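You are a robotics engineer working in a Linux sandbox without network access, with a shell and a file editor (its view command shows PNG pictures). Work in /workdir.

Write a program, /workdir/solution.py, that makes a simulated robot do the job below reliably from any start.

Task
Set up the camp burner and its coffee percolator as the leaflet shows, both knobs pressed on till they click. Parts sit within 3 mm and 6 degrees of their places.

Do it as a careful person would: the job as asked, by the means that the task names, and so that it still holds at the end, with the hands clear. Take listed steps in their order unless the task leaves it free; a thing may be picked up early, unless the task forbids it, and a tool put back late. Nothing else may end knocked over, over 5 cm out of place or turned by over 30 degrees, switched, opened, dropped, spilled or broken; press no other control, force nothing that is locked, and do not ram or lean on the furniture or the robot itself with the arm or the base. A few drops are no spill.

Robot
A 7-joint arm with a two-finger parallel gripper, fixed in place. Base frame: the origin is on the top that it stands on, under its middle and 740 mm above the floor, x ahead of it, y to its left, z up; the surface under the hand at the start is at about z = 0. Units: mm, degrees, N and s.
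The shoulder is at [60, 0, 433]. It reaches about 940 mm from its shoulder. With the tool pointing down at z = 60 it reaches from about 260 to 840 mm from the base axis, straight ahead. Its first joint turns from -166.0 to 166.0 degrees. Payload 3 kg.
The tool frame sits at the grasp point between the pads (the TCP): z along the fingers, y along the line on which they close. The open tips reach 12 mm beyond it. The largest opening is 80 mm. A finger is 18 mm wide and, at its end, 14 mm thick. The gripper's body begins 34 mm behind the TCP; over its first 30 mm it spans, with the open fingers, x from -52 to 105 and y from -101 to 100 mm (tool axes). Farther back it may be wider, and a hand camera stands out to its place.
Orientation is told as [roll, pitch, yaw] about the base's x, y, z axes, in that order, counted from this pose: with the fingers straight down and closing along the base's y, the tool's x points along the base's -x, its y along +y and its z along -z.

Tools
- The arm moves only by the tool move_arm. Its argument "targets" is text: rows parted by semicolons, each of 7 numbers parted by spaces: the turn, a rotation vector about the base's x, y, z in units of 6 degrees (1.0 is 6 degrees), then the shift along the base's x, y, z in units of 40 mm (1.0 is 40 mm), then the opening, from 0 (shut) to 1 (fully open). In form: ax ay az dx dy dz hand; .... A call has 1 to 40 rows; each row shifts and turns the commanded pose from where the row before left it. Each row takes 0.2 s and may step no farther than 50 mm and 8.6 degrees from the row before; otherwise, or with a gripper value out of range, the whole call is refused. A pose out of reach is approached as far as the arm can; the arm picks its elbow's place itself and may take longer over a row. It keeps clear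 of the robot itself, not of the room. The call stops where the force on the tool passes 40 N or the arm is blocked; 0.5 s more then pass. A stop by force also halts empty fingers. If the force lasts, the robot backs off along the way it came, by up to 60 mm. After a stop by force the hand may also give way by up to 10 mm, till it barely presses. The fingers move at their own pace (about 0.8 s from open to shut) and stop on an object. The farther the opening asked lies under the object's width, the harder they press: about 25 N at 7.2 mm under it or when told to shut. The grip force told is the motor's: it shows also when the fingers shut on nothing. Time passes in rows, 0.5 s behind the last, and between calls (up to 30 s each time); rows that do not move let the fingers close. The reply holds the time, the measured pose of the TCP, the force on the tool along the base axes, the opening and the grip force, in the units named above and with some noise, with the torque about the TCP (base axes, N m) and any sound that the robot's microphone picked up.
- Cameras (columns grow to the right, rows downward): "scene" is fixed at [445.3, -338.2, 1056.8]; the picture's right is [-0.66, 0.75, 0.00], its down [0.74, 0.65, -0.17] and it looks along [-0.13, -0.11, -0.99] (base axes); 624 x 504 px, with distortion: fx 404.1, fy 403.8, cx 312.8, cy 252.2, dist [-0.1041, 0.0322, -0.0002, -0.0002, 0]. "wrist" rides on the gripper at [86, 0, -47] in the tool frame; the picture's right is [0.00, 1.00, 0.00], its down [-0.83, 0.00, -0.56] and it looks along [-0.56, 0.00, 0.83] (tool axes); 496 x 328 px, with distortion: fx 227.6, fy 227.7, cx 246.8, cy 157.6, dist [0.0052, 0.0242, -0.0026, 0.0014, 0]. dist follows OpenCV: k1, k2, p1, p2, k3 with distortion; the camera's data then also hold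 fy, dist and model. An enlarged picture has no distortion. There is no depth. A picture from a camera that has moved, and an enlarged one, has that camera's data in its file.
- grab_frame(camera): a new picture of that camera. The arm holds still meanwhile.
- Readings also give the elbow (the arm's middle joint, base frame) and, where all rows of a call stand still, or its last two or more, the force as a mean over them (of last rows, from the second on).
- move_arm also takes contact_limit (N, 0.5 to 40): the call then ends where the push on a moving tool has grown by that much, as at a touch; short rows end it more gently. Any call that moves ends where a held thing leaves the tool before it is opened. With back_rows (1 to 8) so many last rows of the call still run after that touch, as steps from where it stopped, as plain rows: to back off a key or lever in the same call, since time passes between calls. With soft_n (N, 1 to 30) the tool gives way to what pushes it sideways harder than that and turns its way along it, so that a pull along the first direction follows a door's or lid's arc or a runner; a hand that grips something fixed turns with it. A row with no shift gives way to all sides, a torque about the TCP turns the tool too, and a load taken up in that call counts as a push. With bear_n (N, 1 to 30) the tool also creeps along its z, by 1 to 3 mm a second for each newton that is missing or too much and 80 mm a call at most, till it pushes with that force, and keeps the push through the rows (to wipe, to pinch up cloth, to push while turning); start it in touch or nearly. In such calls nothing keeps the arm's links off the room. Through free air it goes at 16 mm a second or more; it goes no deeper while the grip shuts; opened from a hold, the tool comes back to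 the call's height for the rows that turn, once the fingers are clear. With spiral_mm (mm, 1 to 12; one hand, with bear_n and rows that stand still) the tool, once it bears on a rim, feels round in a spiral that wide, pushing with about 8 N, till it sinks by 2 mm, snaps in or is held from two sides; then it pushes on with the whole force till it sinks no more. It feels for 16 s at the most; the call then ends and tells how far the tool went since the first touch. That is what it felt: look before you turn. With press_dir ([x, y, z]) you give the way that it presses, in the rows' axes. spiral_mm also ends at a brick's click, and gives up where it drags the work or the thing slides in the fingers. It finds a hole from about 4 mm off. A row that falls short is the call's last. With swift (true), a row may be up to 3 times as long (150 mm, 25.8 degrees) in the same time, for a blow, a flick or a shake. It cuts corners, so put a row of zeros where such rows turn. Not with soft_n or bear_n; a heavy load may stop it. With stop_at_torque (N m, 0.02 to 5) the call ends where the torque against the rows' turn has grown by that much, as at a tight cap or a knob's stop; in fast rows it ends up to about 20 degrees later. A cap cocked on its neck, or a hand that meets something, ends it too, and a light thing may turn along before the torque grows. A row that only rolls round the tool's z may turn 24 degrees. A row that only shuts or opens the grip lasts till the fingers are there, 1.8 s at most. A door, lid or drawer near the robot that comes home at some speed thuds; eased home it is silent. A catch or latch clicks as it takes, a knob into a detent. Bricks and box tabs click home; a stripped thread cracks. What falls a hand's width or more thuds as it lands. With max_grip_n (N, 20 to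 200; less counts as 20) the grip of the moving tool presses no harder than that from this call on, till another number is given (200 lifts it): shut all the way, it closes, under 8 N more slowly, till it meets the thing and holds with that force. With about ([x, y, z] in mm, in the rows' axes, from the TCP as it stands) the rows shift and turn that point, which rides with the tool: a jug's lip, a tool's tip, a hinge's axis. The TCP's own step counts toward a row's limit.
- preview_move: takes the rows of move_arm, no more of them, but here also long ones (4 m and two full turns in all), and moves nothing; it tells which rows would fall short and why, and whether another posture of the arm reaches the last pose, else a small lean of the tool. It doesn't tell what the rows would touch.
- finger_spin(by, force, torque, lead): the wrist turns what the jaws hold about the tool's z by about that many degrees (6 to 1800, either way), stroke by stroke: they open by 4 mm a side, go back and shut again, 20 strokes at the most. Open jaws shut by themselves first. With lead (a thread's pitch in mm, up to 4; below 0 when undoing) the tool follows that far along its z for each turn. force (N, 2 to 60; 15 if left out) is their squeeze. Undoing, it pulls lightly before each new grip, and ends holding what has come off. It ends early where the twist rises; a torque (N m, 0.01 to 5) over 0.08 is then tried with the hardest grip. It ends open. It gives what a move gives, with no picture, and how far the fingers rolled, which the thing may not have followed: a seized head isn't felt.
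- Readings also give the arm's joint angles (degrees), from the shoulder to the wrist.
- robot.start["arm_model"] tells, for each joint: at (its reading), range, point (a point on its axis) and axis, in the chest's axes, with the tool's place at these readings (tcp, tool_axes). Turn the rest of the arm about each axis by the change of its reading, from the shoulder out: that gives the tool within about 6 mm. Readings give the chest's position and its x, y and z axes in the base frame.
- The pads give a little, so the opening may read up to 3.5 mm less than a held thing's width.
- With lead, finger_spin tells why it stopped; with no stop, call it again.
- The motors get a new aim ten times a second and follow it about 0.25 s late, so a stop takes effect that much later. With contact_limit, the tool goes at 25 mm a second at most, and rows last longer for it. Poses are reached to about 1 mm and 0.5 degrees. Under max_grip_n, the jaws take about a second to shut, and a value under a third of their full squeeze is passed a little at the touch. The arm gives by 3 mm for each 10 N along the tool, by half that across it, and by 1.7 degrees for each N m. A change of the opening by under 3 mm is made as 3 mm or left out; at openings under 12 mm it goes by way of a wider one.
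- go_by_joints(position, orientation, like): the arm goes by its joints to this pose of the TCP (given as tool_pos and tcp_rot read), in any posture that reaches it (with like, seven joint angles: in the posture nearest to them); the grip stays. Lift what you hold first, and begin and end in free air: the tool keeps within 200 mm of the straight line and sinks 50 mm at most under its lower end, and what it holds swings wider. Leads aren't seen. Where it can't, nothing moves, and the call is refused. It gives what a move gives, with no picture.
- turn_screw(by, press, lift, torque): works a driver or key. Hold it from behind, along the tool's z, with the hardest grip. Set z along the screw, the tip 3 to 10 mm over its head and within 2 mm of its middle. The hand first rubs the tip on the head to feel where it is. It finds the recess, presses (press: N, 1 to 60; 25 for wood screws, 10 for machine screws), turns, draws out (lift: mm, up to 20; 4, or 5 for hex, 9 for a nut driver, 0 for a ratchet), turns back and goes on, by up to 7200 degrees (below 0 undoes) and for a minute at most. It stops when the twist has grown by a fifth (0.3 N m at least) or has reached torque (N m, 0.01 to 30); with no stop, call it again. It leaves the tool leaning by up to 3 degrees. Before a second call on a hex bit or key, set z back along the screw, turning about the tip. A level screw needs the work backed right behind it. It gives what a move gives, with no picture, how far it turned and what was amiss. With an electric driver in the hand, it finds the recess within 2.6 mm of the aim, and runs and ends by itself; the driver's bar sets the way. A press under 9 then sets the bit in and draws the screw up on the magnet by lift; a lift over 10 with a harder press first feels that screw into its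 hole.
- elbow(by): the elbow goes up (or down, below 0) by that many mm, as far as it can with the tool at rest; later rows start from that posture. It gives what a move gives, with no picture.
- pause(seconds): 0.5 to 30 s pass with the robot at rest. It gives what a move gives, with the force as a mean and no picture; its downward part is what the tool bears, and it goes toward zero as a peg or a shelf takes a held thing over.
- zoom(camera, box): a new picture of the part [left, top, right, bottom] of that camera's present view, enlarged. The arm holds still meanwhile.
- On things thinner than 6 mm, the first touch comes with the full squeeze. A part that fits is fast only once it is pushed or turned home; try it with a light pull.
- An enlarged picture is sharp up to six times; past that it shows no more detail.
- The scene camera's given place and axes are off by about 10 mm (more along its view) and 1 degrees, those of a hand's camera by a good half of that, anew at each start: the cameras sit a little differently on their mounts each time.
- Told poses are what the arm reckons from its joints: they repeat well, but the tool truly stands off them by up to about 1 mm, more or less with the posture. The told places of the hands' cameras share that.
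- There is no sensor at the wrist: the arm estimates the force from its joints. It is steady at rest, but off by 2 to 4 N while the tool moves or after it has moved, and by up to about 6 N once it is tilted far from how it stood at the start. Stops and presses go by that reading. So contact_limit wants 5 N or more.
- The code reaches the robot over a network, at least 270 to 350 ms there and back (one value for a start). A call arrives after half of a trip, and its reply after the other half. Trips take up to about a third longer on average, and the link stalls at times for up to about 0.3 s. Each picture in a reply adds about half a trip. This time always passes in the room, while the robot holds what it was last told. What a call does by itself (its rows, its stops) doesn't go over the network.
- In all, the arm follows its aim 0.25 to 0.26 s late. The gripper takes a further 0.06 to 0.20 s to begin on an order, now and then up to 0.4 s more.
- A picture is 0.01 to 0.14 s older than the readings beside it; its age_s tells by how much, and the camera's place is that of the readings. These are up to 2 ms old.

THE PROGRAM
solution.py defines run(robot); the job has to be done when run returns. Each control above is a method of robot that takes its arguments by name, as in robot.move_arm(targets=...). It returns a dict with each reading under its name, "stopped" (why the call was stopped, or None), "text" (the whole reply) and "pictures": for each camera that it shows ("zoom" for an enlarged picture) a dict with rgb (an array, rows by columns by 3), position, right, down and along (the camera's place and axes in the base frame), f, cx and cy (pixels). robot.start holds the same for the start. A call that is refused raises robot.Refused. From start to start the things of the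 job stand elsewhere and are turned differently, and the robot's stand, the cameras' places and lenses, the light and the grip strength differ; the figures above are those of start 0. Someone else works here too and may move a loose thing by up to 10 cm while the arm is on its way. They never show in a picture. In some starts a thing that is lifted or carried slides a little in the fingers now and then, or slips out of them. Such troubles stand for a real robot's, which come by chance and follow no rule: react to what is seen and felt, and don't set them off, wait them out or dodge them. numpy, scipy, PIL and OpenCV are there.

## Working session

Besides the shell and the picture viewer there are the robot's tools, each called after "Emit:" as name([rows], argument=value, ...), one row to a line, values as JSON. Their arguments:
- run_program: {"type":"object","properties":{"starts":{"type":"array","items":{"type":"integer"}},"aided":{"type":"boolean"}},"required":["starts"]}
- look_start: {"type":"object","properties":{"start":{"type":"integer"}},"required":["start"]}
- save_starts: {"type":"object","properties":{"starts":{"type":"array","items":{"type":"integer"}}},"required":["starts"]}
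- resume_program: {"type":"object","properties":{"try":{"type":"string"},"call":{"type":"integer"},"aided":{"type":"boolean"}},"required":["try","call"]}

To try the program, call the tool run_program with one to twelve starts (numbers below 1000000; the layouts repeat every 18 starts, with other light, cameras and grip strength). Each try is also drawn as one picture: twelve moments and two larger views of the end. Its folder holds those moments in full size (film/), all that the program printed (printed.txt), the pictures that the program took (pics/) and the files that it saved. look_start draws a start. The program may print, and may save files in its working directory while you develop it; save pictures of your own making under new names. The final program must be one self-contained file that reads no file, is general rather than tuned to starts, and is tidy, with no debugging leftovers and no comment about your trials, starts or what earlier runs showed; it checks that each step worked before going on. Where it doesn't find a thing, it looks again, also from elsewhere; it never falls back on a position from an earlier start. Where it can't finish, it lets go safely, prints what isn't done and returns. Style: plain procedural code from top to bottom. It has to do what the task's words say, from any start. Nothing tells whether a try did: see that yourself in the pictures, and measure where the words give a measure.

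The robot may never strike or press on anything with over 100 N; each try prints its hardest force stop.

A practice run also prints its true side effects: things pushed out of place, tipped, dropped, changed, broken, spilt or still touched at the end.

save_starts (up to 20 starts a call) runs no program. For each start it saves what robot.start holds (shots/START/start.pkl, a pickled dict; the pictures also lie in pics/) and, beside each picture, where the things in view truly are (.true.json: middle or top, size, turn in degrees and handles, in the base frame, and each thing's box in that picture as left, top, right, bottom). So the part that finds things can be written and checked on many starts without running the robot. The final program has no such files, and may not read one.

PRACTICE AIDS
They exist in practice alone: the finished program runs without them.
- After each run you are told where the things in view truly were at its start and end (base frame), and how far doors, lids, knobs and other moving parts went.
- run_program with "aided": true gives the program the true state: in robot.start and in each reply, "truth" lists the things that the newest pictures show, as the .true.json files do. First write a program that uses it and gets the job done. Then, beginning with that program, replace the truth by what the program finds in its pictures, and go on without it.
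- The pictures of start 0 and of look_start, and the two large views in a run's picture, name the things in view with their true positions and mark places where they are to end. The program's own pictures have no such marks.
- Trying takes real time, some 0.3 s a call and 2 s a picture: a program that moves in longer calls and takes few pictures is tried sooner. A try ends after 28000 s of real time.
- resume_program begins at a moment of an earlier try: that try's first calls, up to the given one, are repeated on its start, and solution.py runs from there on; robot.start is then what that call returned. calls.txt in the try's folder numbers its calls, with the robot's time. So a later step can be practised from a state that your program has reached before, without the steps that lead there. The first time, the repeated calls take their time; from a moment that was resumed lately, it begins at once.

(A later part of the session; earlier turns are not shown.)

```bash
cd /workdir && cat src/f_job.py
```

```text
# ---------------------------------------------------------------- taking a part

# Where a part is held: its width there, then the heights of the pads' middle, of the lowest place for the
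# fingertips and of the top of what they press on.
HOLDS = {'gas knob': (28, 10, 1.5, 14), 'burner head': (48, 24, 14, 26), 'burner cap': (50, 11.5, 1.5, 13.7),
         'support': (4, 42, 20, 54), 'pot': (3.5, 111, 90, 120), 'pump stem': (7, 111, 90, 120),
         'basket': (14, 34, 10, 36), 'spreader plate': (17, 12, 3.7, 12), 'lid': (26, 20, 11, 22),
         'lid knob': (35, 9, 1.5, 15)}
# Where a part goes, in the leaflet's order: what takes it, its pose on that, and how high over that pose it
# is clear of everything and begins to be guided.
SEATS = {'gas knob': ('burner', VALVE @ shift(z=26), 10, 10),
         'burner head': ('burner', shift(z=35), 13, 13),
         'burner cap': ('burner head', shift(z=20), 6, 6),
         **{f'support {index + 1}': ('burner', slot @ shift(z=34), 14, 14) for index, slot in enumerate(SLOTS)},
         'pot': ('burner', shift(z=78), 10, 0),
         'pump stem': ('pot', shift(z=4), 116, 6),
         'basket': ('pump stem', shift(z=65), 55, 55),
         'spreader plate': ('basket', shift(z=38), 17, 17),
         'lid': ('pot', shift(z=114), 10, 10),
         'lid knob': ('lid', shift(z=10), 12, 12)}
KNOBS = {'gas knob': 16, 'lid knob': 26}
# Ways to hold a part: the hand's pitch, and how far the pads stay back from the part's axis.
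STYLES = [(0, 0), (10, 0), (20, 0), (30, 0), (38, 0), (46, 0), (-10, 0), (-20, 0), (38, 6), (47, 7)]
NOTHING = np.zeros((0, 3))
# How far a thing that stands on its seat may be off: mm along, then degrees about the base's axes.
ON_THE_LEVEL = [2, 2, 0.3, 0.1, 0.1, 2]


def seat_of(name):
    return S.things[SEATS[name][0]] @ SEATS[name][1]


def assembly():
    """Points on what has been put together so far."""
    return np.vstack([skin_of(name, S.things[name]) for name in S.built])


def spins(name):
    """The turns about its own axis that make no difference to a part."""
    return np.array([turn(z=yaw) for yaw in range(0, 360, 360 if kind(name) in KEYED else 15)])


def gap_for(name):
    """How far the jaws are opened round a part."""
    return HOLDS[kind(name)][0] + (8 if name == 'basket' or S.tight else 13)


def holds(name, pitch, back):
    """Tool poses, in a part's frame, that hold it in one of the styles."""
    _, middle, lowest, _ = HOLDS[kind(name)]
    height = max(middle, lowest + 8.8 * np.cos(np.radians(pitch)) + 9 * abs(np.sin(np.radians(pitch))))
    hand = shift(x=back) @ DOWN @ turn(y=pitch) @ shift(z=-3.2)
    if name == 'pot':
        return np.array([turn(z=angle + side) @ shift(y=41.7, z=height) @ turn(x=2) @ turn(z=yaw) @ hand
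                         for angle in range(-45, 46, 15) for side in (0, 180) for yaw in (0, 180)])
    step = 180 if kind(name) in KEYED else 5 if S.tight else 15
    return np.array([shift(z=height) @ turn(z=yaw) @ hand for yaw in range(0, 360, step)])


def wood_near(view, name):
    """Points of the boards' top round a part."""
    pose, steps = S.things[name], np.arange(-60, 61, 2)
    points = lattice(steps + pose[0, 3], steps + pose[1, 3], [BOARD])
    return points[sample(view, painted(view, 'board') & ~covered(view), points)]


def raised_clear(name, candidates, skin, wood):
    """Holds moved up the part until the fingers clear it and the ground, and the overlaps that are left."""
    pose, width = S.things[name], gap_for(name)
    tips = lattice((-9, 9), np.array([-1, 1]) * (width / 2 + 14.5), [12])
    raises = np.full(len(candidates), 99.0)
    for height in np.arange(0, 10, 1.0):
        left = np.flatnonzero(raises > height)
        tools = pose @ shift(z=height) @ candidates[left]
        lowest = (tools[:, 2, :3] @ tips.T).min(1) + tools[:, 2, 3]
        clear = (lowest > 1.2) & (hand_room(tools, width, skin) > 1)
        low = clear & (lowest < BOARD + 1)
        clear[low] = hand_room(tools[low], width, wood) > 1
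        raises[left[clear]] = height
    candidates = np.array([shift(z=height) for height in raises]) @ candidates
    axis = lattice([0], [0], np.arange(HOLDS[kind(name)][3] - 0.25, 0, -0.5))
    x, _, z = np.array([apply(np.linalg.inv(hold), axis) for hold in candidates]).T
    return candidates, 0.5 * ((np.abs(x) < 9) & (z > -5.5) & (z < 12)).sum(0)


def work_costs(tools, way_up, width, near, far):
    """The cost of coming straight down to each tool pose; near are points that may come closer than the far ones."""
    joints, miss = solve(tools)
    upper, upper_miss = solve(shift(*way_up) @ tools, joints)
    costs = np.full(len(tools), np.inf)
    able = np.flatnonzero((miss < 0.5) & (upper_miss < 0.5) & (floor_room(tools) > 6))
    if len(able):
        way = [shift(*way_up * share) @ tools[able] for share in np.linspace(0, 1, int(np.linalg.norm(way_up) / 25) + 2)]
        far = far[cKDTree(tools[able, :3, 3]).query(far)[0] < 330]
        room = np.min([hand_room(poses, width, far) for poses in way]
                      + [floor_room(way[0]), arm_room(joints[able]), 4 * hand_room(way[0], width, near) + 4], 0)
        costs[able] = np.where(room > (2.5 if S.tight else 6),
                               strain(joints[able]) + strain(upper[able]) + 25 / np.maximum(room, 1), np.inf)
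    return costs


def best_placing(name, grip, goals, ignored=()):
    """The cost and the pose of the best of the goals for a part that sits so in the hand."""
    way_up = np.array([0, 0, SEATS[name][2] + 30.0 if goals[0, 2, 3] > 20 else 35.0])
    costs = work_costs(goals @ np.linalg.inv(grip), way_up, gap_for(name), assembly(), obstacles([name, *S.built, *ignored]))
    return costs.min(), goals[costs.argmin()]


def plan_holds(name, goals, wood, ignored=()):
    """The holds that let the arm both take a part and set it down in one of the goal poses, the best first."""
    pose, options = S.things[name], []
    fine_skin = apply(pose, surface(SHAPES[kind(name)], 2.5))
    for pitch, back in STYLES:
        candidates, overlaps = raised_clear(name, holds(name, pitch, back), fine_skin, wood)
        costs = work_costs(pose @ candidates, pose[:3, 2] * 35, gap_for(name), skin_of(name, pose),
                           obstacles([name, *ignored]))
        costs += np.where(overlaps > 4, 0.3 * np.maximum(10 - overlaps, 0), np.inf)
        costs += (pitch / (22 if pitch > 0 else 12)) ** 2 + back / 5
        costs += 0.1 * np.linalg.norm(solve(pose @ candidates)[0] - S.joints, axis=1)
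        placing = None
        for index in np.flatnonzero(np.isfinite(costs)):
            if placing is None or kind(name) in KEYED:
                placing = best_placing(name, np.linalg.inv(candidates[index]), goals, ignored)
            options.append(SimpleNamespace(cost=costs[index] + placing[0], key=(pitch, back, int(index)),
                                           hold=candidates[index], goal=placing[1]))
    return sorted((option for option in options if np.isfinite(option.cost)), key=lambda option: option.cost)


def holding():
    """Whether the jaws are as far apart as the held part is wide."""
    width = HOLDS[kind(S.held)][0]
    return S.width > max(1.5, width - 4) and S.width < width + 3


def in_reach(goal):
    return 'fall short' not in S.robot.preview_move(targets=as_rows([goal]))['text']


def approach(goals, limit=7.0):
    """Moves gently through poses, each time allowing for what the arm stands off its aim; False at a touch."""
    return all(feel(moved(goal, difference(S.tool, S.aim)), limit, 4) for goal in goals)


def let_go(name):
    S.held = None
    set_opening(gap_for(name))
    rise(45)


def grasp(name, hold):
    """Goes down to a part, shuts the jaws on it and lifts it; False if it isn't in the hand then."""
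    pose = S.things[name]
    glide(pose @ shift(z=30) @ hold)
    if not approach([pose @ shift(z=16) @ hold, pose @ hold], 6):
        rise(0.7)
    slack = difference(np.eye(4), np.linalg.inv(S.tool) @ pose @ hold)
    note('down', slack.round(1))  #dev
    if np.abs(slack).max() < 3:
        set_opening(0)
        S.held, S.grip = name, moved(np.eye(4), slack * [1, 0, 1, 0, 1, 0]) @ np.linalg.inv(hold)
        note('shut', S.width)  #dev
        if holding() and rise(35) and holding():
            note('lifted', S.width)  #dev
            return True
        note('GRASP FAILED', S.width)  #dev
    let_go(name)
    return False


def take(name, goals, wood):
    """Picks a part up so that it can be set down in one of the goal poses; False if that failed."""
    refused = set()
    for _ in range(8):
        options = [option for option in plan_holds(name, goals, wood) if option.key not in refused]
        if not options:
            return False
        best, pose = options[0], S.things[name]
        note('hold', name, 'cost %.1f' % best.cost, best.key, 'of', len(options))  #dev
        S.opening = gap_for(name)
        if not travel(pose @ shift(z=35) @ best.hold) or not in_reach(pose @ best.hold):
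            refused.add(best.key)
        elif not look_again(name):
            rise(60)
            return False
        elif np.abs(difference(pose, S.things[name])).max() < 4:
            return grasp(name, best.hold)
    return False


# ---------------------------------------------------------------- putting a part aside

def free_spots(view, name, busy):
    """Level places near a part where it would keep out of the way of the hand at the busy poses."""
    pose, radius, steps = S.things[name], RADII[kind(name)], np.arange(-300, 301, 15)
    places = lattice(steps + pose[0, 3], steps + pose[1, 3], [0])
    places = places[S.tabletop.find_simplex(places[:, :2]) >= 0]
    under = places[:, None] + np.vstack([circle(radius + 8, 4, 8), circle(radius / 2, 4, 8)])
    seen = sample(view, ~covered(view), under)
    wood = (sample(view, painted(view, 'board'), under) & seen).sum(1) / np.maximum(seen.sum(1), 1)
    places[:, 2] = BOARD * wood.round()
    level = (seen.mean(1) > 0.4) & (np.abs(wood - 0.5) > 0.47) & inside(view, project(view, under)[0]).all(1)
    others, spots = cKDTree(obstacles([name])), []
    for place in places[level]:
        spot = shift(*place) @ turn(z=heading(pose))
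        skin = skin_of(name, spot)[::3]
        gap, reach = others.query(skin)[0].min(), np.linalg.norm(place - S.base)
        if gap > 14 and others.query(place + [0, 0, 15])[0] > radius and hand_room(busy, 60, skin).min(initial=99) > 20:
            away = min(np.linalg.norm(place - S.middle), 230)
            spots.append((abs(reach - 500) / 150 + 60 / min(gap, 60) - away / 40, spot))
    return [spot for _, spot in sorted(spots, key=lambda entry: entry[0])[:6]]


def put_down(goals):
    """Sets the held part down by touch in the best of the goal poses; False if it is still in the hand."""
    name = S.held
    cost, goal = best_placing(name, S.grip, goals)
    tool = goal @ np.linalg.inv(S.grip)
    note('put down', name, goal[:3, 3].round(), cost)  #dev
    if holding() and np.isfinite(cost) and travel(shift(z=35) @ tool) and holding():
        approach([shift(z=18) @ tool, shift(z=-11) @ tool])
        S.things[name] = S.tool @ S.grip
        let_go(name)
    elif not holding():
        note('LOST', name)  #dev
        S.held = None
        del S.things[name]
    return not S.held


def set_aside(name, busy, waiting):
    """Moves a part to a free spot for the sake of the waiting ones; False if that couldn't be done."""
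    goals = fetch(name, busy, waiting)
    return goals is not None and put_down(goals) and inspect(name) is not None


def make_room(name, goals, wood, busy, waiting):
    """Moves what keeps the hand from taking a part to its goals, or else the part itself; False if nothing helps."""
    loose = [other for other in SEATS
             if other in S.things and other not in (name, *waiting, *S.built) and kind(other) != 'support']
    for ignored in [[other] for other in loose] + [loose] if loose and len(waiting) < 3 else []:
        for option in plan_holds(name, goals, wood, ignored)[:1]:
            hand = np.array([S.things[name], option.goal]) @ option.hold
            blocker = min(ignored, key=lambda other: hand_room(hand, 60, skin_of(other, S.things[other])).min())
            note('blocker', blocker)  #dev
            if set_aside(blocker, [*busy, *hand], [*waiting, name]) or not {name, *loose} <= set(S.things):
                return True
            if S.held:
                return False
    return not waiting and kind(name) != 'support' and set_aside(name, [], [name])


def fetch(name, busy=(), waiting=()):
    """Picks a part up for its seat or, if others wait for that, for a free spot; returns the goal poses or None."""
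    for _ in range(6):
        view = inspect(name)
        if view is None:
            break
        places = free_spots(view, name, np.reshape(busy, (-1, 4, 4))) if waiting else [seat_of(name)]
        if not places:
            break
        goals, wood = np.vstack([place @ spins(name) for place in places]), wood_near(view, name)
        if plan_holds(name, goals, wood):
            if take(name, goals, wood):
                return goals
        elif not make_room(name, goals, wood, busy, waiting):
            if S.held or S.tight or waiting:
                break
            S.tight = True
    return None


# ---------------------------------------------------------------- seating a part

def measure_held():
    """Updates how the part sits in the hand, which is as before unless a picture shows that it has slid.

    A support shows only its edge, so a slide of it has to be felt instead.
    """
    name = S.held
    view = close_up(skin_of(name, S.tool @ S.grip), 12)
    axes = view.tool[:3, :3][:, [0, 2, 1]]
    found, quality, _ = fit([view], name, view.tool @ S.grip, [0.5, 0.5, 0.5, 0.5, 0.5, 0.7], 1.5, axes)
    starts = [view.tool @ turn(y=angle) @ S.grip for angle in (0, -3, 3, -6, 6, -10, 10, -15, 15)]
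    slid, slid_quality, _ = match([view], name, starts, 8, [2, 3, 0.7, 1, 1, 4], axes)
    note('in hand', name, 'q %.2f %.2f' % (quality, slid_quality), *(difference(S.grip, np.linalg.inv(view.tool) @ pose).round(1) for pose in (found, slid)), error(name, view.tool @ S.grip))  #dev
    if slid_quality > max(0.55, quality + 0.12) and name not in HOLDERS:
        found, quality = slid, slid_quality
    if quality > 0.35:
        S.grip = np.linalg.inv(view.tool) @ found


def carry_along(name, pose):
    """Gives a thing of the assembly a new pose, and moves those that came after it too."""
    change = pose @ np.linalg.inv(S.things[name])
    for other in S.built[S.built.index(name):]:
        S.things[other] = change @ S.things[other]


def measure_base(name):
    """Corrects the assembly's pose by the thing that takes a part, or by one below; False if none shows."""
    while name in SEATS:
        name = SEATS[name][0]
        view = close_up(skin_of(name, S.things[name]), 8)
        pose, quality, _ = match([view], name, [S.things[name]], 3, [1.5, 1.5, 0.5, 0.2, 0.2, 1])
        note('target', name, 'q %.2f' % quality, difference(S.things[name], pose).round(1))  #dev
        if quality > 0.45:
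            carry_along(name, pose)
            return True
    return False


def seat(name):
    """Brings the held part home on its seat and lets go; False if it didn't go home."""
    _, _, clear, guided = SEATS[name]
    nudges = lattice([2.5, -2.5, 5, -5], [0], [0]) if name in HOLDERS else circle(1.2, 0, 9)[::2]
    for nudge in [np.zeros(3), np.zeros(3), *nudges]:
        spin = np.linalg.inv(seat_of(name)) @ best_placing(name, S.grip, seat_of(name) @ spins(name))[1]

        def over(height):
            return seat_of(name) @ shift(*nudge) @ spin @ shift(z=height) @ np.linalg.inv(S.grip)

        if not travel(over(clear + 30)) or not holding():
            return False
        measure_held()
        if not measure_base(name):
            found = find_burner(S.middle)
            if found is None:
                return False
            carry_along('burner', found[1])
            continue
        glide(over(clear + 22))
        S.clicked = False
        if approach([over(guided + 12), over(guided + 3)]):
            note('entry', difference(over(guided + 3), S.tool).round(1))  #dev
            approach([over(-2.5)])
        left = difference(over(0), S.tool)
        note('sunk', left.round(1), S.force, S.width, S.clicked)  #dev
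        if not holding():
            return False
        if left[2] < max(2, guided - 6.5):
            S.things[name] = seat_of(name) @ spin
            S.built.append(name)
            let_go(name)
            return True
        if name in HOLDERS and 1.5 < left[2] - guided < 15:
            S.grip = S.grip @ shift(z=guided - left[2])
        glide(over(clear + 30), 5)
    return False


def press(name):
    """Presses a knob with the shut fingertips, ever harder, until it clicks; False if it didn't."""
    top = S.things[name] @ shift(z=KNOBS[name])
    pitches = np.repeat([0, 10, 20], 24)
    tools = np.array([top @ turn(z=15 * index) @ DOWN @ turn(y=pitch) @ shift(z=-12) for index, pitch in enumerate(pitches)])
    costs = work_costs(shift(z=1) @ tools, np.array([0, 0, 30.0]), 0, NOTHING, obstacles(S.built))
    tool = tools[np.argmin(costs + pitches / 4 + np.linalg.norm(difference(S.tool, tools), axis=1) / 60)]
    S.opening = 0.0
    if travel(shift(z=25) @ tool) and approach([shift(z=9) @ tool]):
        for force in (12, 20, 29, 38):
            if not S.clicked:
                approach([shift(z=-20) @ tool], force)
                note('pressed', force, difference(tool, S.tool).round(1), S.force, S.clicked)  #dev
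                glide(shift(z=4) @ tool, 3)
    rise(40)
    return S.clicked


def side_views(names, slope):
    """Enlarged views of things of the assembly, slanting down from three sides."""
    points = np.vstack([skin_of(name, S.things[name]) for name in names])
    for angle in (90, 210, 330):
        if look_at(points.mean(0), 270, (S.things['burner'] @ turn(z=angle))[:3, :3] @ (1, 0, -slope)):
            yield close_up(points, 10)


def sits_right(name):
    """Whether a part that was let go shows on its seat, from here or else from the sides."""
    pose = S.things[name]
    for view in chain([close_up(skin_of(name, pose), 12)], side_views([name], 2.5)):
        found, quality, _ = match([view], name, [pose], 1 if name in HOLDERS else 3, [1, 1, 0.5, 0.5, 0.5, 1])
        note('check', name, 'q %.2f 0' % quality, difference(pose, found).round(1), error(name, found))  #dev
        if quality > 0.45:
            return True
    return False


def install(name):
    """Takes one part from where it lies to its seat; False if that failed."""
    S.tight = False
    for _ in range(5):
        if fetch(name) is None:
            break
        origin = S.things[name]
        if not seat(name):
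            if not put_down(origin @ spins(name)):
                break
        elif sits_right(name) and (name not in KNOBS or S.clicked or press(name) and sits_right(name)):
            return True
        else:
            S.built.remove(name)
    return False


def measure_pot():
    """Measures the burner and the pot on it from the sides; False if they don't show."""
    names, steps = ('burner', 'pot'), []
    for view in side_views(names, 1):
        fits = [match([view], name, [S.things[name]], reach, ON_THE_LEVEL) for name, reach in zip(names, (2, 4))]
        note('side', 'q %.2f %.2f' % (fits[0][1], fits[1][1]), difference(fits[1][0], fits[0][0] @ shift(z=78)).round(1))  #dev
        if min(quality for _, quality, _ in fits) > 0.62:
            steps.append([difference(S.things[name], pose) for name, (pose, _, _) in zip(names, fits)])
    if steps:
        for name, pose in [(name, moved(S.things[name], step)) for name, step in zip(names, np.median(steps, 0))]:
            carry_along(name, pose)
    return bool(steps)


def shift_pot(change):
    """Takes the pot by the top of its handle and lifts it over a little, watching how far it goes."""
    pot, pitches = S.things['pot'], np.array([-10, -20, -30])
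    tools = np.array([pot @ shift(x=64, z=104) @ turn(x=180) @ turn(y=pitch) @ shift(z=-3.2) for pitch in pitches])
    costs = work_costs(tools, np.array([0, 0, 50.0]), 22, assembly(), obstacles(S.built)) - pitches / 8
    tool, S.opening = tools[costs.argmin()], 22.0
    note('handle', costs.round(1))  #dev
    if not np.isfinite(costs.min()) or not travel(shift(z=50) @ tool):
        return
    if approach([shift(z=20) @ tool, tool]):
        seen, quality, _ = match([close_up(skin_of('pot', pot), 10)], 'pot', [pot], 3, ON_THE_LEVEL)
        note('before %.2f' % quality, difference(pot, seen).round(1))  #dev
        goal, aim = change @ seen, change @ S.aim
        set_opening(0)
        for _ in range(3):
            for pose in (shift(z=4) @ S.aim, shift(z=4) @ aim, aim):
                glide(pose, 2)
            seen, now_quality, _ = match([close_up(skin_of('pot', goal), 10)], 'pot', [goal], 3, ON_THE_LEVEL)
            note('drawing %.2f' % now_quality, difference(seen, goal).round(1), S.force)  #dev
            if min(quality, now_quality) < 0.45 or distance(seen, goal) < 0.6:
                break
            aim = shift(*difference(seen, goal)[:2]) @ aim
        carry_along('pot', change @ pot)
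        set_opening(22)
    rise(50)


def centre_pot():
    """Brings the pot, which the later steps may have dragged, back to its place; False if it isn't seen there."""
    for leeway in (1.2, 1.5, 2, 2.5):
        if not measure_pot():
            return False
        step = difference(S.things['pot'], seat_of('pot'))
        note('POT OFF', step.round(1), error('pot', S.things['pot']), error('burner', S.things['burner']))  #dev
        if np.hypot(*step[:2]) < leeway and abs(step[5]) < 2 * leeway:
            return True
        shift_pot(seat_of('pot') @ np.linalg.inv(S.things['pot']))
    return False


def run(robot):
    robot = Spy(robot)  #dev
    start_up(robot)
    if not get_bearings():
        print("Not done: the burner and its leaflet weren't found.")
        return
    search()
    S.tabletop = Delaunay([pose[:2, 3] for name, pose in S.things.items() if name not in ('stand', 'robot')]
                          + list(apply(S.things['leaflet'], [(-200, 0, 0), (200, 0, 0)])[:, :2]))
    if not all(install(name) for name in SEATS):
        print('Not done:', ', '.join(name for name in SEATS if name not in S.built))
    elif not centre_pot():
        print("Not done: the pot isn't seen in the middle of the burner.")
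    if S.held:
        feel(shift(z=-S.aim[2, 3]) @ S.aim)
        let_go(S.held)
    rise(60)
    finish()  #dev
```

```bash
cd /workdir; cat build.py; ls dev tmp; cat dev/hooks.py; cat tmp/ed.py
```

```text
#!/usr/bin/env python3
"""build.py final | build.py [dev files...]"""
import sys,glob,re
src=''.join(open(f).read() for f in sorted(glob.glob('/workdir/src/*.py')))
if sys.argv[1:]==['final']:
    src=''.join(l for l in src.splitlines(True) if not l.rstrip().endswith('#dev'))
else:
    src+='\n'+''.join(open('/workdir/dev/'+f).read()+'\n' for f in ['hooks.py']+sys.argv[1:])
open('/workdir/solution.py','w').write(src); compile(src,'solution.py','exec'); print(len(src.splitlines()),'lines')
dev:
base0.py
dims.py
exp1.py
exp2.py
exp3.py
exp4.py
exp5.py
hooks.py
job1.py
job5.py
kin0.py
off.py
plan_sim.py
resumed.py
survey1.py
topple.py
truths.py
vis0.py
x1.py

tmp:
a.png
any_0_00.png
any_0_01.png
any_0_02.png
any_0_03.png
any_0_04.png
any_0_05.png
any_0_06.png
any_0_07.png
any_0_08.png
any_0_09.png
any_0_10.png
any_0_11.png
any_0_12.png
any_0_13.png
any_1_00.png
any_1_01.png
any_1_02.png
any_1_03.png
any_1_04.png
any_1_05.png
any_1_06.png
any_1_07.png
any_1_08.png
any_1_09.png
any_1_10.png
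any_1_11.png
any_1_12.png
any_1_13.png
b.png
c.png
c1.py
c2.py
c3.py
c4.py
d1.py
d2.py
d3.py
d4.py
d4_0.pkl
d4_1.pkl
d5.py
d6.py
d7.py
deltas.pkl
deltas7.pkl
e1.py
e2.py
e3.py
e4.py
e5.py
e6.py
e7.py
ed.py
fit0.pkl
fit1.pkl
h1.py
h2.py
h3.py
h4.py
h5.py
h_0.png
h_1.png
h_2.png
h_3.png
h_4.png
h_5.png
k.py
k1.py
k2.py
k3.py
k4.py
k5.py
k6.py
l0.txt
l1.py
l1.txt
l2.py
layouts.pkl
m.png
m0.png
m1.png
m2.png
o0
o0.txt
o1
o1.txt
pic.py
ps0.txt
ps1.txt
r1.py
r2.py
r3.py
rect.py
sp_20_bur.png
sp_20_pum.png
sp_21_pum.png
sp_23_pot.png
sp_28_pot.png
sp_28_pum.png
sp_31_pum.png
sp_t1_pum.png
src_v1
sum.txt
t1.py
t2.py
t3.py
t4.py
t5.py
u1.py
u2.py
u3.py
u4.py
u5.py
u6.py
u7.py
v1.py
v2.py
v3.py
v4.py
v5.py
v6.py
v7.py
v8.py
w1.py
w2.py

import pickle,time as _time,base64,zlib
np.set_printoptions(suppress=True,linewidth=200)
S.held=None; S.built=[]; S.count=0; S.calls=0; S.truth={}; S.now=0; S.records=[]; S.states={}; S.logfile=None; S.t0=_time.time()
NAMES={'camp burner':'burner','pot support':'support','coffee pot':'pot','coffee basket':'basket','pot lid':'lid','percolator leaflet':'leaflet'}
def note(*a):
    if S.logfile: print('%6.1f %4.0f c%d p%d'%(S.now,_time.time()-S.t0,S.calls,S.count),*a,file=S.logfile,flush=True)
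def true_pose(t):
    n=NAMES.get(t['name'],t['name']); h=t['size'][2]
    T=shift(*t['centre'])@turn(z=t['yaw'])@shift(z=-h/2)
    return T@{'burner':shift(y=18),'pot':shift(x=-10.6),'support':shift(x=7.5),'leaflet':shift(y=-96)}.get(n,np.eye(4))
def learn(truth):
    S.fresh=truth or []
    for t in truth or []:
        n=NAMES.get(t['name'],t['name'])
        if n=='support':
            old=[k for k in S.truth if kind(k)==n and np.linalg.norm(np.subtract(S.truth[k]['centre'],t['centre']))<15]
            n=old[0] if old else 'support %d'%(1+sum(kind(k)==n for k in S.truth))
        if t.get('size'):
            if n in S.truth and kind(n)!=kind(S.held or '') and kind(n) not in map(kind,S.built[-1:]) and np.linalg.norm(np.subtract(S.truth[n]['centre'],t['centre']))>5: note('  TRUTH MOVED',n,S.truth[n]['centre'],'->',t['centre'],'tilt',t['tilt'])
            S.truth[n]=t
def error(name,pose):
    if name=='full rack': name='support'
    T=[t for t in getattr(S,'fresh',[]) if NAMES.get(t['name'],t['name'])==kind(name)] or [t for k,t in S.truth.items() if kind(k)==kind(name)]
    if not T: return 'at %s tilt %.0f'%(pose[:3,3].round(),tilt(pose))
    c=apply(pose,({'pot':10.6,'support':-7.5,'burner':0}.get(kind(name),0),-18 if name=='burner' else 0,T[0]['size'][2]/2)); t=min(T,key=lambda t:np.linalg.norm(c-t['centre']))
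    return 'err %s tilt %.0f/%d%s%s'%((c-t['centre']).round(1),tilt(pose),t['tilt'],' yaw %.0f'%((heading(pose)-t['yaw']+180)%360-180) if kind(name) in KEYED else '',' WRONG' if np.linalg.norm(c-t['centre'])>8 else '')
SKIP=('robot','records','states','logfile','t0')
def state(): return pickle.dumps({k:v for k,v in vars(S).items() if k not in SKIP})
class Spy:
    def __init__(s,robot):
        s.r=robot; s.start=robot.start; s.Refused=robot.Refused; learn(robot.start.get('truth')); S.logfile=open('log.txt','w')
    def __getattr__(s,name):
        def call(**k):
            S.states[S.calls]=state()
            r=getattr(s.r,name)(**k); S.now=r.get('time',S.now); S.calls+=1
            if r.get('pictures'):
                S.count+=1; learn(r.get('truth'))
                S.records.append(dict(number=S.count,camera=k.get('camera'),truth=r.get('truth'),width=S.width,held=S.held,grip=S.grip,things=dict(S.things),built=list(S.built),mount=S.mount,mount_error=S.mount_error,tool=S.tool))
            if 'tool_pos' in r:
                text=r['text'].split(']]')[-1].replace('\n',' ').strip()
                text=text.replace('the force on the tool changed by as much as was asked; the commanded pose now lies on the','touch').replace('stopped in row','row')
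                text=__import__('re').sub(r'stops so far: \d+, the hardest at \d+ N ?','',text).strip()
                if text and not r.get('pictures'): note('  <',name,r['tool_pos'],r['ft_force'],r['gripper_width'],text[:text.find('touch')+5] if 'touch' in text else text[:300])
            return r
        return call
def save(): pickle.dump(dict(records=S.records,states=S.states,truth=S.truth,things=S.things,mount_error=S.mount_error),open('log.pkl','wb'))
def finish():
    S.robot.grab_frame(camera='scene'); note('END')
def restore(robot,blob):
    vars(S).update(pickle.loads(zlib.decompress(base64.b64decode(blob)))); S.robot=Spy(robot); S.robot.start=dict(robot.start,pictures={'wrist':dict(rgb=np.zeros((328,496,3)),f=227.6,cx=246.8,cy=157.6)})
    if 'tool_pos' in robot.start: take_readings(robot.start)
def guarded(f):
    def g(robot):
        try: f(robot)
        except BaseException:
            import traceback; note(traceback.format_exc()); raise
        finally: save()
    return g
run=guarded(run)
def sub(f,a,b):
    f='/workdir/src/'+{'a':'a_geometry','b':'b_models','c':'c_arm','d':'d_vision','e':'e_find','f':'f_job'}[f]+'.py'
    s=open(f).read(); assert s.count(a)>=1,(f,a); assert s.count(a)==1,('many',f,a); open(f,'w').write(s.replace(a,b))
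```

```bash
cd /workdir && cat dev/plan_sim.py dev/topple.py dev/job5.py dev/off.py resume.py lg; cat tmp/r3.py; cat tmp/l1.py
```

```text
"""planning-only dry runs on random layouts: plan_sim.py FIRST LAST STEP"""
exec(open('/workdir/dev/off.py').read())
import time
CACHE='/workdir/tmp/layouts.pkl'
if not os.path.exists(CACHE):
    LAY=[]
    for run in SURVEYS:
        L=pickle.load(open(run+'/log.pkl','rb')); LAY.append((int(run.split('start')[-1]),L['truth']))
    pickle.dump(LAY,open(CACHE,'wb'))
LAY=pickle.load(open(CACHE,'rb'))
LOOSE=[n for n in SEATS if kind(n)!='support']
def frame(t): return shift(*t['centre'][:2],0)@turn(z=t['yaw'])
def boards(T): return [(frame(T[b]),np.array(T[b]['size'][:2])/2) for b in ('burner board','coffee pot board')]
def on_wood(P): return np.any([(np.abs(apply(np.linalg.inv(F),P)[...,:2])<h).all(-1) for F,h in S.boards],0)
def layout(seed,scatter=True):
    rng=np.random.default_rng(seed); s,T=LAY[seed%len(LAY)]; boot(s); S.boards=boards(T)
    S.things['burner']=true_pose(T['burner']); S.things['leaflet']=true_pose(T['leaflet']); S.middle=S.things['burner'][:3,3].copy()
    sup=[true_pose(t) for k,t in T.items() if kind(k)=='support']; rack=sup[0].copy(); rack[:3,3]=np.mean([p[:3,3] for p in sup],0); remember('full rack',rack)
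    for n in sorted(LOOSE,key=lambda n:-RADII[n]):
        for k in range(500):
            if scatter:
                _,U=LAY[rng.integers(len(LAY))]; b=min(('burner board','coffee pot board'),key=lambda b:np.hypot(*np.subtract(U[b]['centre'],U[n]['centre'])[:2]))
                P=frame(T[b])@np.linalg.inv(frame(U[b]))@shift(*rng.uniform(-30,30,2))@true_pose(U[n])@turn(z=rng.uniform(-40,40))
            else: P=shift(*rng.uniform(-1.5,1.5,2))@true_pose(T[n])
            P[2,3]=8 if on_wood(apply(P,circle(RADII[n],0,8))).any() else 0
            r=np.linalg.norm(P[:3,3]-S.base); t=cKDTree(obstacles())
            if not scatter or 130<r<845 and t.query(skin_of(n,P))[0].min()>5 and t.query(P[:3,3]+[0,0,15])[0]>RADII[n]*.9 and distance(P,S.things['burner'])>95: break
        S.things[n]=P
    S.tabletop = Delaunay([pose[:2, 3] for name, pose in S.things.items() if name not in ('stand', 'robot')] + list(apply(S.things['leaflet'], [(-200, 0, 0), (200, 0, 0)])[:, :2]))
    S.tool=S.aim=shift(*S.middle+[0,0,400])@turn(z=np.degrees(np.arctan2(S.middle[1],S.middle[0]-60)))@DOWN; S.joints=solve(S.tool[None])[0][0]
LOG=[]
def note(*a): LOG.append(' '.join(map(str,a)))
def follow(poses,**k):
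    for p in list(poses[3::4])+[poses[-1]]: j,m=solve(p[None],S.joints); S.joints=j[0]
    S.tool=S.aim=poses[-1]; S.width=S.opening if S.opening else S.span if hasattr(S,'span') else 0; return True
def feel(goal,*a):
    if S.held and (goal@S.grip)[2,3]<(8 if on_wood((goal@S.grip)[:3,3]) else 0)-3: goal=shift(z=11)@goal
    return follow([goal])
def holding(): return True
def in_reach(g): return solve(g[None],S.joints)[1][0]<1
def look_again(n,*a): return True
def measure_held(): pass
def measure_base(n): return True
def sits_right(n): S.clicked=False; return True
def inspect(n):
    if not any(look_at(S.things[n][:3,3],span) for span in (330,400)): note('NOLOOK',n); return None
    return SimpleNamespace(told=S.tool@S.mount,f=227.6,centre=np.array([247,158]),size=np.array([496,328]),width=S.width,tool=S.tool,load=None)
def painted(view,name):
    v,u=np.mgrid[:328,:496]; C=camera(view); d=np.stack([(u-247)/227.6,(v-158)/227.6,np.ones(u.shape)],-1)@C[:3,:3].T
    return on_wood(C[:3,3]+d*((8-C[2,3])/np.minimum(d[...,2],-.01))[...,None])
_press=press
def press(n): _press(n); return 'None' not in [l for l in LOG if l.startswith('travel')][-1]
if __name__=='__main__':
  for seed in range(*map(int,sys.argv[1:4])):
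    layout(seed,seed>=100); LOG.clear(); t0=time.time(); out=''
    for n in SEATS:
        k=len(LOG); ok=install(n); part=LOG[k:]
        odd=['%dx None'%sum(l.startswith('travel') and 'None' in l for l in part)]*any(l.startswith('travel') and 'None' in l for l in part)+[l[:22] for l in part if l.startswith(('put down','NOLOOK'))]+['TIGHT']*S.tight+['FAILED']*(not ok)
        if odd: out+=' | %s: %s'%(n,', '.join(odd))
        if not ok: break
    else:
        k=len(LOG); close_up=lambda *a:None; seen=len(list(side_views(('burner','pot'),1)))
        if seen<3: out+=' | side views %d'%seen
    print(seed,'L%d'%(LAY[seed%len(LAY)][0]%18),'%.0fs'%(time.time()-t0),out,flush=True)
import random
def truth_of(name):
    S.robot.grab_frame(camera='scene'); T=[t for t in S.fresh if NAMES.get(t['name'],t['name'])==kind(name)]
    return T
def topple(name,pitch_in,pitch_out,height,place=None):
    """dev: picks a part with one pitch and lets it fall with another"""
    global STYLES
    keep=STYLES; view=inspect(name)
    if view is None: return False
    spots=free_spots(view,name,np.zeros((0,4,4))) if place is None else [place]
    goals=np.vstack([p@np.array([turn(z=y) for y in range(0,360,30)]) for p in spots]); wood=wood_near(view,name)
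    STYLES=[(pitch_in,0)]
    if not plan_holds(name,goals,wood): STYLES=keep
    ok=take(name,goals,wood); STYLES=keep
    if not ok: return False
    spot=random.choice(spots)[:3,3]
    for lift in (0,20,40,70):
        tools=np.array([shift(*spot+[0,0,height+lift])@turn(z=y)@DOWN@turn(y=pitch_out) for y in range(0,360,10)])
        j,m=solve(tools); ok=(m<.5)&(forward(j)[1][:,5,2]>110)
        for t in choose(tools[ok],np.zeros(ok.sum()))[:3] if ok.any() else []:
            if travel(t):
                set_opening(60); S.held=None; rise(40); S.things[name]=shift(*spot); S.dropped=spot; return True
    put_down(goals); return False
@guarded
def run(robot):
    start_up(Spy(robot)); random.seed(int(robot.start['tool_pos'][0]*10))
    get_bearings(); search()
    S.tabletop = Delaunay([pose[:2, 3] for name, pose in S.things.items() if name not in ('stand', 'robot')])
    S.cases=[]
    for name in ('lid','spreader plate','burner cap','gas knob','lid knob','burner head','basket','pump stem','support 1'):
        pin,pout,h=random.choice([(-20,95,90),(-20,95,90),(46,-65,100),(-20,60,60)])
        if not topple(name,pin,pout,h): note('NOT TOPPLED',name); continue
        look_at(S.dropped,400); first=S.count+1; S.robot.grab_frame(camera='wrist'); T=[t for t in S.fresh if NAMES.get(t['name'],t['name'])==kind(name)]
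        if not T: T=truth_of(name)
        if not T: note('GONE',name); continue
        t=min(T,key=lambda t:np.linalg.norm(t['centre']-S.dropped)); c=np.array(t['centre']); del S.things[name]
        ball=c+lattice(*[(-45,45)]*2,[0])*(1.7 if name=='pump stem' else 1)
        close_up(ball,10)
        for a in (0,120,240):
            if look_at(c,260,turn(z=a)[:3,:3]@(1,0,-1.8)): close_up(ball,0)
        note('CASE',name,first,S.count,t['centre'],t['tilt'],t['yaw'],'moved',np.linalg.norm((c-S.dropped)[:2]).round())
        S.things[name]=shift(c[0],c[1],0); S.built.append(name)
    finish()
import os; os.environ['OMP_NUM_THREADS']=os.environ['OPENBLAS_NUM_THREADS']='1'
import glob,json,pickle,sys
sys.path.insert(0,'/workdir')
from mont import mont
exec(''.join(open(f).read() for f in sorted(glob.glob('/workdir/src/*.py')))+open('/workdir/dev/hooks.py').read())
cv2.setNumThreads(1)
def boot(s):
    st=pickle.load(open(f'/workdir/shots/{s%18}/start.pkl','rb')); start_up(SimpleNamespace(start=st))
def load(run,only=None):
    run=run if '/' in run else '/workdir/runs/'+run
    boot(int(run.split('start')[-1])); L=pickle.load(open(run+'/log.pkl','rb')); S.truth=L['truth']; S.mount_error=L['mount_error']; S.final=L['things']
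    files=[f for f in sorted(glob.glob(run+'/pics/*.png'),key=lambda f:int(os.path.basename(f).split('_')[0])) if not os.path.basename(f).startswith('000')]; V=[]
    for f,r in zip(files,L['records']):
        if only is not None and r["number"] not in only: continue
        p=json.load(open(f[:-3]+'json')); p['rgb']=cv2.imread(f)[:,:,::-1]; S.mount=r['mount']; S.width=r['width']; S.held=r['held']; S.grip=r['grip']; S.count=r['number']
        v=make_view(p); v.on_hand=r['camera']=='wrist'; v.rec=r; v.wide=not f.endswith('zoom.png'); V.append(v)
    S.held=None; return V
def drawn(v,items,sc=1,text=''):
    im=cv2.resize(np.ascontiguousarray(v.rgb[:,:,::-1]),None,fx=sc,fy=sc,interpolation=cv2.INTER_CUBIC)
    for n,T in items:
        X,_=visible_edges(v,n,T,5/sc)
        for a in project(v,apply(T,X))[0]: cv2.circle(im,tuple(np.round((a*sc+(sc-1)/2)*16).astype(int)),14,(0,255,0),-1,cv2.LINE_AA,4)
    cv2.putText(im,text,(3,16),0,0.55,(255,0,255),2); return im
SURVEYS=sorted(glob.glob('/workdir/runs/01[23]_start*'),key=lambda r:int(r.split('start')[-1]))
#!/usr/bin/env python3
"""resume.py RUN CALL 'code' : builds solution.py that restores the state saved before call CALL+1 and runs code"""
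import sys,pickle,zlib,base64,os
run,call,code=sys.argv[1],int(sys.argv[2]),sys.argv[3]
L=pickle.load(open(f'/workdir/runs/{run}/log.pkl','rb'))
blob=base64.b64encode(zlib.compress(L['states'][call])).decode()
open('/workdir/dev/resumed.py','w').write('@guarded\ndef run(robot):\n    restore(robot,%r)\n'%blob+''.join('    '+l+'\n' for l in code.splitlines())+'    finish()\n')
os.system('/workdir/build.py resumed.py')
#!/usr/bin/env python3
"""lg RUN [from s] [to s] [all] : compact log; by default only the unusual lines"""
import sys,re
run=sys.argv[1]; a=float(sys.argv[2]) if len(sys.argv)>2 else 0; b=float(sys.argv[3]) if len(sys.argv)>3 else 1e9; full=len(sys.argv)>4
def nums(s): return [float(x) for x in re.findall(r'-?\d+\.?\d*',s)]
def vec(s,i=0): return nums(re.findall(r'\[(.*?)\]',s)[i])
n=0
for l in open(f'/workdir/runs/{run}/log.txt'):
    m=re.match(r'\s*([\d.]+)\s+\d+ (c\d+ p\d+) (.*)',l)
    if not m: print(l.rstrip()[:150]); continue
    t,s=float(m[1]),m[3].strip()
    if not a<=t<=b: continue
    s=re.sub(r'stops so far: \d+, the hardest at \d+ N ?','',s)
    w=s.split()[0]
    if w=='<':
        rest=re.sub(r'^< \w+ \[.*?\] \[.*?\] [\d.]+ ?','',s)
        if not rest or (not full and re.fullmatch(r'(heard: snap )?row \d+: touch',rest)): continue
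    elif not full:
        if w in('zoom','shut','lifted','entry','pressed','burner','leaflet','mount'): continue
        if w=='travel' and 'None' not in s: continue
        if w=='seen' and not('WRONG' in s and nums(s.split('err')[0])[-1]>.5): continue
        if w=='look' and nums(s.split(' err')[0].split(' at ')[0])[-1]>.5 and 'WRONG' not in s and ('err' not in s or max(map(abs,vec(s)))<2.7): continue
        if w=='hold' and nums(s.split('cost')[1])[0]<7: continue
        if w=='down' and max(map(abs,vec(s)))<1.5: continue
        if w=='in':
            q=nums(s.split(' q ')[1])
            if q[0]>.55 and q[1]<q[0]+.12 and ('err' not in s or max(map(abs,vec(s,2)))<2.2): continue
        if w=='target' and nums(s.split(' q ')[1])[0]>.6 and max(map(abs,vec(s)))<1.3: continue
        if w=='sunk' and max(map(abs,vec(s)))<2.1: continue
        if w=='check' and nums(s.split(' q ')[1])[0]>.55 and max(map(abs,vec(s)))<2.2: continue
        if w in('side','before','handle','drawing','END'): continue
        if w=='POT' and max(map(abs,vec(s)))<1.5: continue
        if w=='look' and s.split()[1]=='support' and nums(s.split(' at ')[0].split(' err')[0])[-1]>.33: continue
    s=re.sub(r'\s+',' ',s); s=re.sub(r'(?<!\d)0\.(\d)',r'.\1',s); s=re.sub(r'-?(?<![\d.])0\.(?!\d)','0',s).replace('[ ','[').replace(' ]',']')
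    s=s.replace('; the commanded pose is now the measured one','')
    print('%.0f'%t,m[2],s[:170]); n+=1
    if n>(70 if full else 24): print('...'); break
__name__='x'
exec(open('/workdir/dev/plan_sim.py').read())
seed,name=int(sys.argv[1]),sys.argv[2]
layout(seed,seed>=100)
_pr=plan_route
def plan_route(goal):
    r=_pr(goal)
    if r is None and verbose[0]:
        verbose[0]-=1
        print('goal',goal[:3,3].round(),'from',S.tool[:3,3].round(),np.degrees(S.joints).round(),'miss',solve(goal[None])[1].round(1),np.degrees(solve(goal[None])[0][0]).round())
        for n,corners in enumerate(routes(goal)):
            joints = np.vstack([np.linspace(a, b, int(np.abs(b - a).max() / 0.02) + 2) for a, b in zip(corners, corners[1:])])
            tools = forward(joints)[0]; room=free_room(tools,joints); i=room.argmin()
            if n%9==2: 
                t=tools[i:i+1]; print(n,len(room),'min %.1f'%room[i],i,tools[i][:3,3].round(),'ends',room[[0,-1]].round(1),{k:round(float(hand_room(t,S.width,skin_of(k,S.things[k]))[0]),1) for k in S.things if k!=S.held and hand_room(t,S.width,skin_of(k,S.things[k]))[0]<15},'arm',arm_room(joints[i:i+1]).round(),'load',load_room(t,obstacles([S.held])).round() if S.held else '')
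    return r
verbose=[0]
for n in SEATS:
    if n==name: break
    if len(sys.argv)>3: install(n)
    else: S.things[n]=seat_of(n); S.built.append(n)
LOG.clear(); verbose[0]=1; print(S.things[name][:3,3].round(),install(name)); print('\n'.join(LOG[:16]))
exec(open('/workdir/dev/off.py').read())
import re,time
def cases():
    for run in sorted(glob.glob('/workdir/runs/029_start*')):
        for l in open(run+'/log.txt'):
            m=re.search(r'CASE (.*?) (\d+) (\d+) \[(.*?)\] (\d+)',l)
            if m and int(m[3])-int(m[2])==4 and float(m[4].split(',')[2])<100: yield run,m[1],int(m[2]),np.array([float(x) for x in m[4].split(',')]),int(m[5])
def note(*a): global last; last=' '.join(map(str,a))
if __name__=='__main__':
  rng=np.random.default_rng(0); ims=[]; part=int(sys.argv[1])
  for i,(run,name,first,c,tl) in enumerate(list(cases())[part::2]):
    if len(sys.argv)>2 and not any(k in name for k in sys.argv[2:]): continue
    V=load(run,range(first,first+5)); r=V[2].rec; S.things={k:v for k,v in r['things'].items() if k not in r['built'][1:]}; S.mount_error=r['mount_error']; t0=time.time()
    pose,score=measure_any_way(V[2:],name,c+rng.uniform(-8,8,3))
    print(run[-2:],name,'tilt %d/%.0f'%(tl,tilt(pose)),'%.2f'%score,(middle_of(name,pose)-c).round(1),'low %.1f'%skin_of(name,pose)[:,2].min(),'%.0fs'%(time.time()-t0),last[9:],flush=True)
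    cv2.imwrite('/workdir/tmp/any_%d_%02d.png'%(part,i),drawn(V[2],[(name,pose)],1,name))
```

```bash
cd /workdir && for r in runs/025_start* runs/026_start*; do grep -H -B3 -A2 "left the tool" $r/log.txt | sed 's/runs\///; s/\/log.txt//' | cut -c1-190; done; ls runs | tail -20
```

```text
025_start45- 170.8  239 c72 p32 shut 47.0
025_start45- 173.2  243 c73 p32 lifted 47.0
025_start45- 173.2  243 c73 p32 travel [ 180. -478.  105.] 38
025_start45: 178.5  251 c74 p32   < move_arm [182.4, -594.4, 118.9] [-1.0, -0.7, -0.3] 4.5 row 21: the held thing left the tool; the commanded pose is now the measured one
025_start45- 178.5  251 c74 p32 put down burner head [ 123. -719.    8.] 0.8333334758789602
025_start45- 178.5  251 c74 p32 LOST burner head
025_start47- 159.4  238 c68 p32 shut 47.2
025_start47- 161.8  242 c69 p32 lifted 47.2
025_start47- 161.8  242 c69 p32 travel [ 132. -482.  105.] 13
025_start47: 163.9  245 c70 p32   < move_arm [104.8, -564.3, 87.8] [-0.3, -0.8, -1.7] 0.0 row 6: the held thing left the tool; the commanded pose is now the measured one
025_start47- 163.9  245 c70 p32 put down burner head [  74. -640.    8.] 0.8333333650597896
025_start47- 163.9  245 c70 p32 LOST burner head
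026_start55- 540.8  826 c249 p85 look basket 0.80 at [716. 416.   8.] tilt 0
026_start55- 547.1  829 c252 p85 down [ 0.2  0.5 -0.6 -0.1  0.  -0.1]
026_start55- 548.5  831 c253 p85 shut 12.9
026_start55: 550.6  834 c254 p85   < move_arm [715.6, 417.0, 80.5] [-1.0, 0.3, -0.7] 0.0 row 8: the held thing left the tool; the commanded pose is now the measured one
026_start55- 550.6  834 c254 p85 GRASP FAILED 0.0
026_start55- 554.9  836 c256 p85 travel [737. 379. 251.] 11
026_start61- 332.6  555 c152 p56 look support 3 0.59 at [ 681. -236.    8.] tilt 0
026_start61- 338.3  558 c155 p56 down [ 0.2 -0.1 -0.1  0.1 -0.  -0.1]
026_start61- 339.5  559 c156 p56 shut 3.8
026_start61: 341.2  562 c157 p56   < move_arm [682.1, -236.0, 82.7] [-0.1, -0.8, 0.6] 0.0 row 6: the held thing left the tool; the commanded pose is now the measured one
026_start61- 341.2  562 c157 p56 GRASP FAILED 0.0
026_start61- 345.3  565 c159 p56 travel [ 692. -277.  251.] 12
--
026_start61- 539.9  800 c253 p83 shut 15.0
026_start61- 542.4  803 c254 p83 lifted 15.0
026_start61- 542.4  805 c254 p83 travel [ 472. -196.  248.] 32
026_start61: 549.4  814 c255 p83   < move_arm [479.5, -117.4, 239.8] [-0.8, -0.2, 1.3] 0.0 heard: thud row 26: the held thing left the tool; the commanded pose is now the measured one
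026_start61- 549.4  814 c255 p83 put down spreader plate [343. 165.   7.] 0.8416592701199389
026_start61- 549.4  814 c255 p83 LOST spreader plate
025_start48
025_start49
026_start50
026_start51
026_start52
026_start53
026_start54
026_start55
026_start56
026_start57
026_start58
026_start59
026_start60
026_start61
027_start55
028_start55
029_start10
029_start3
029_start4
029_start6
```

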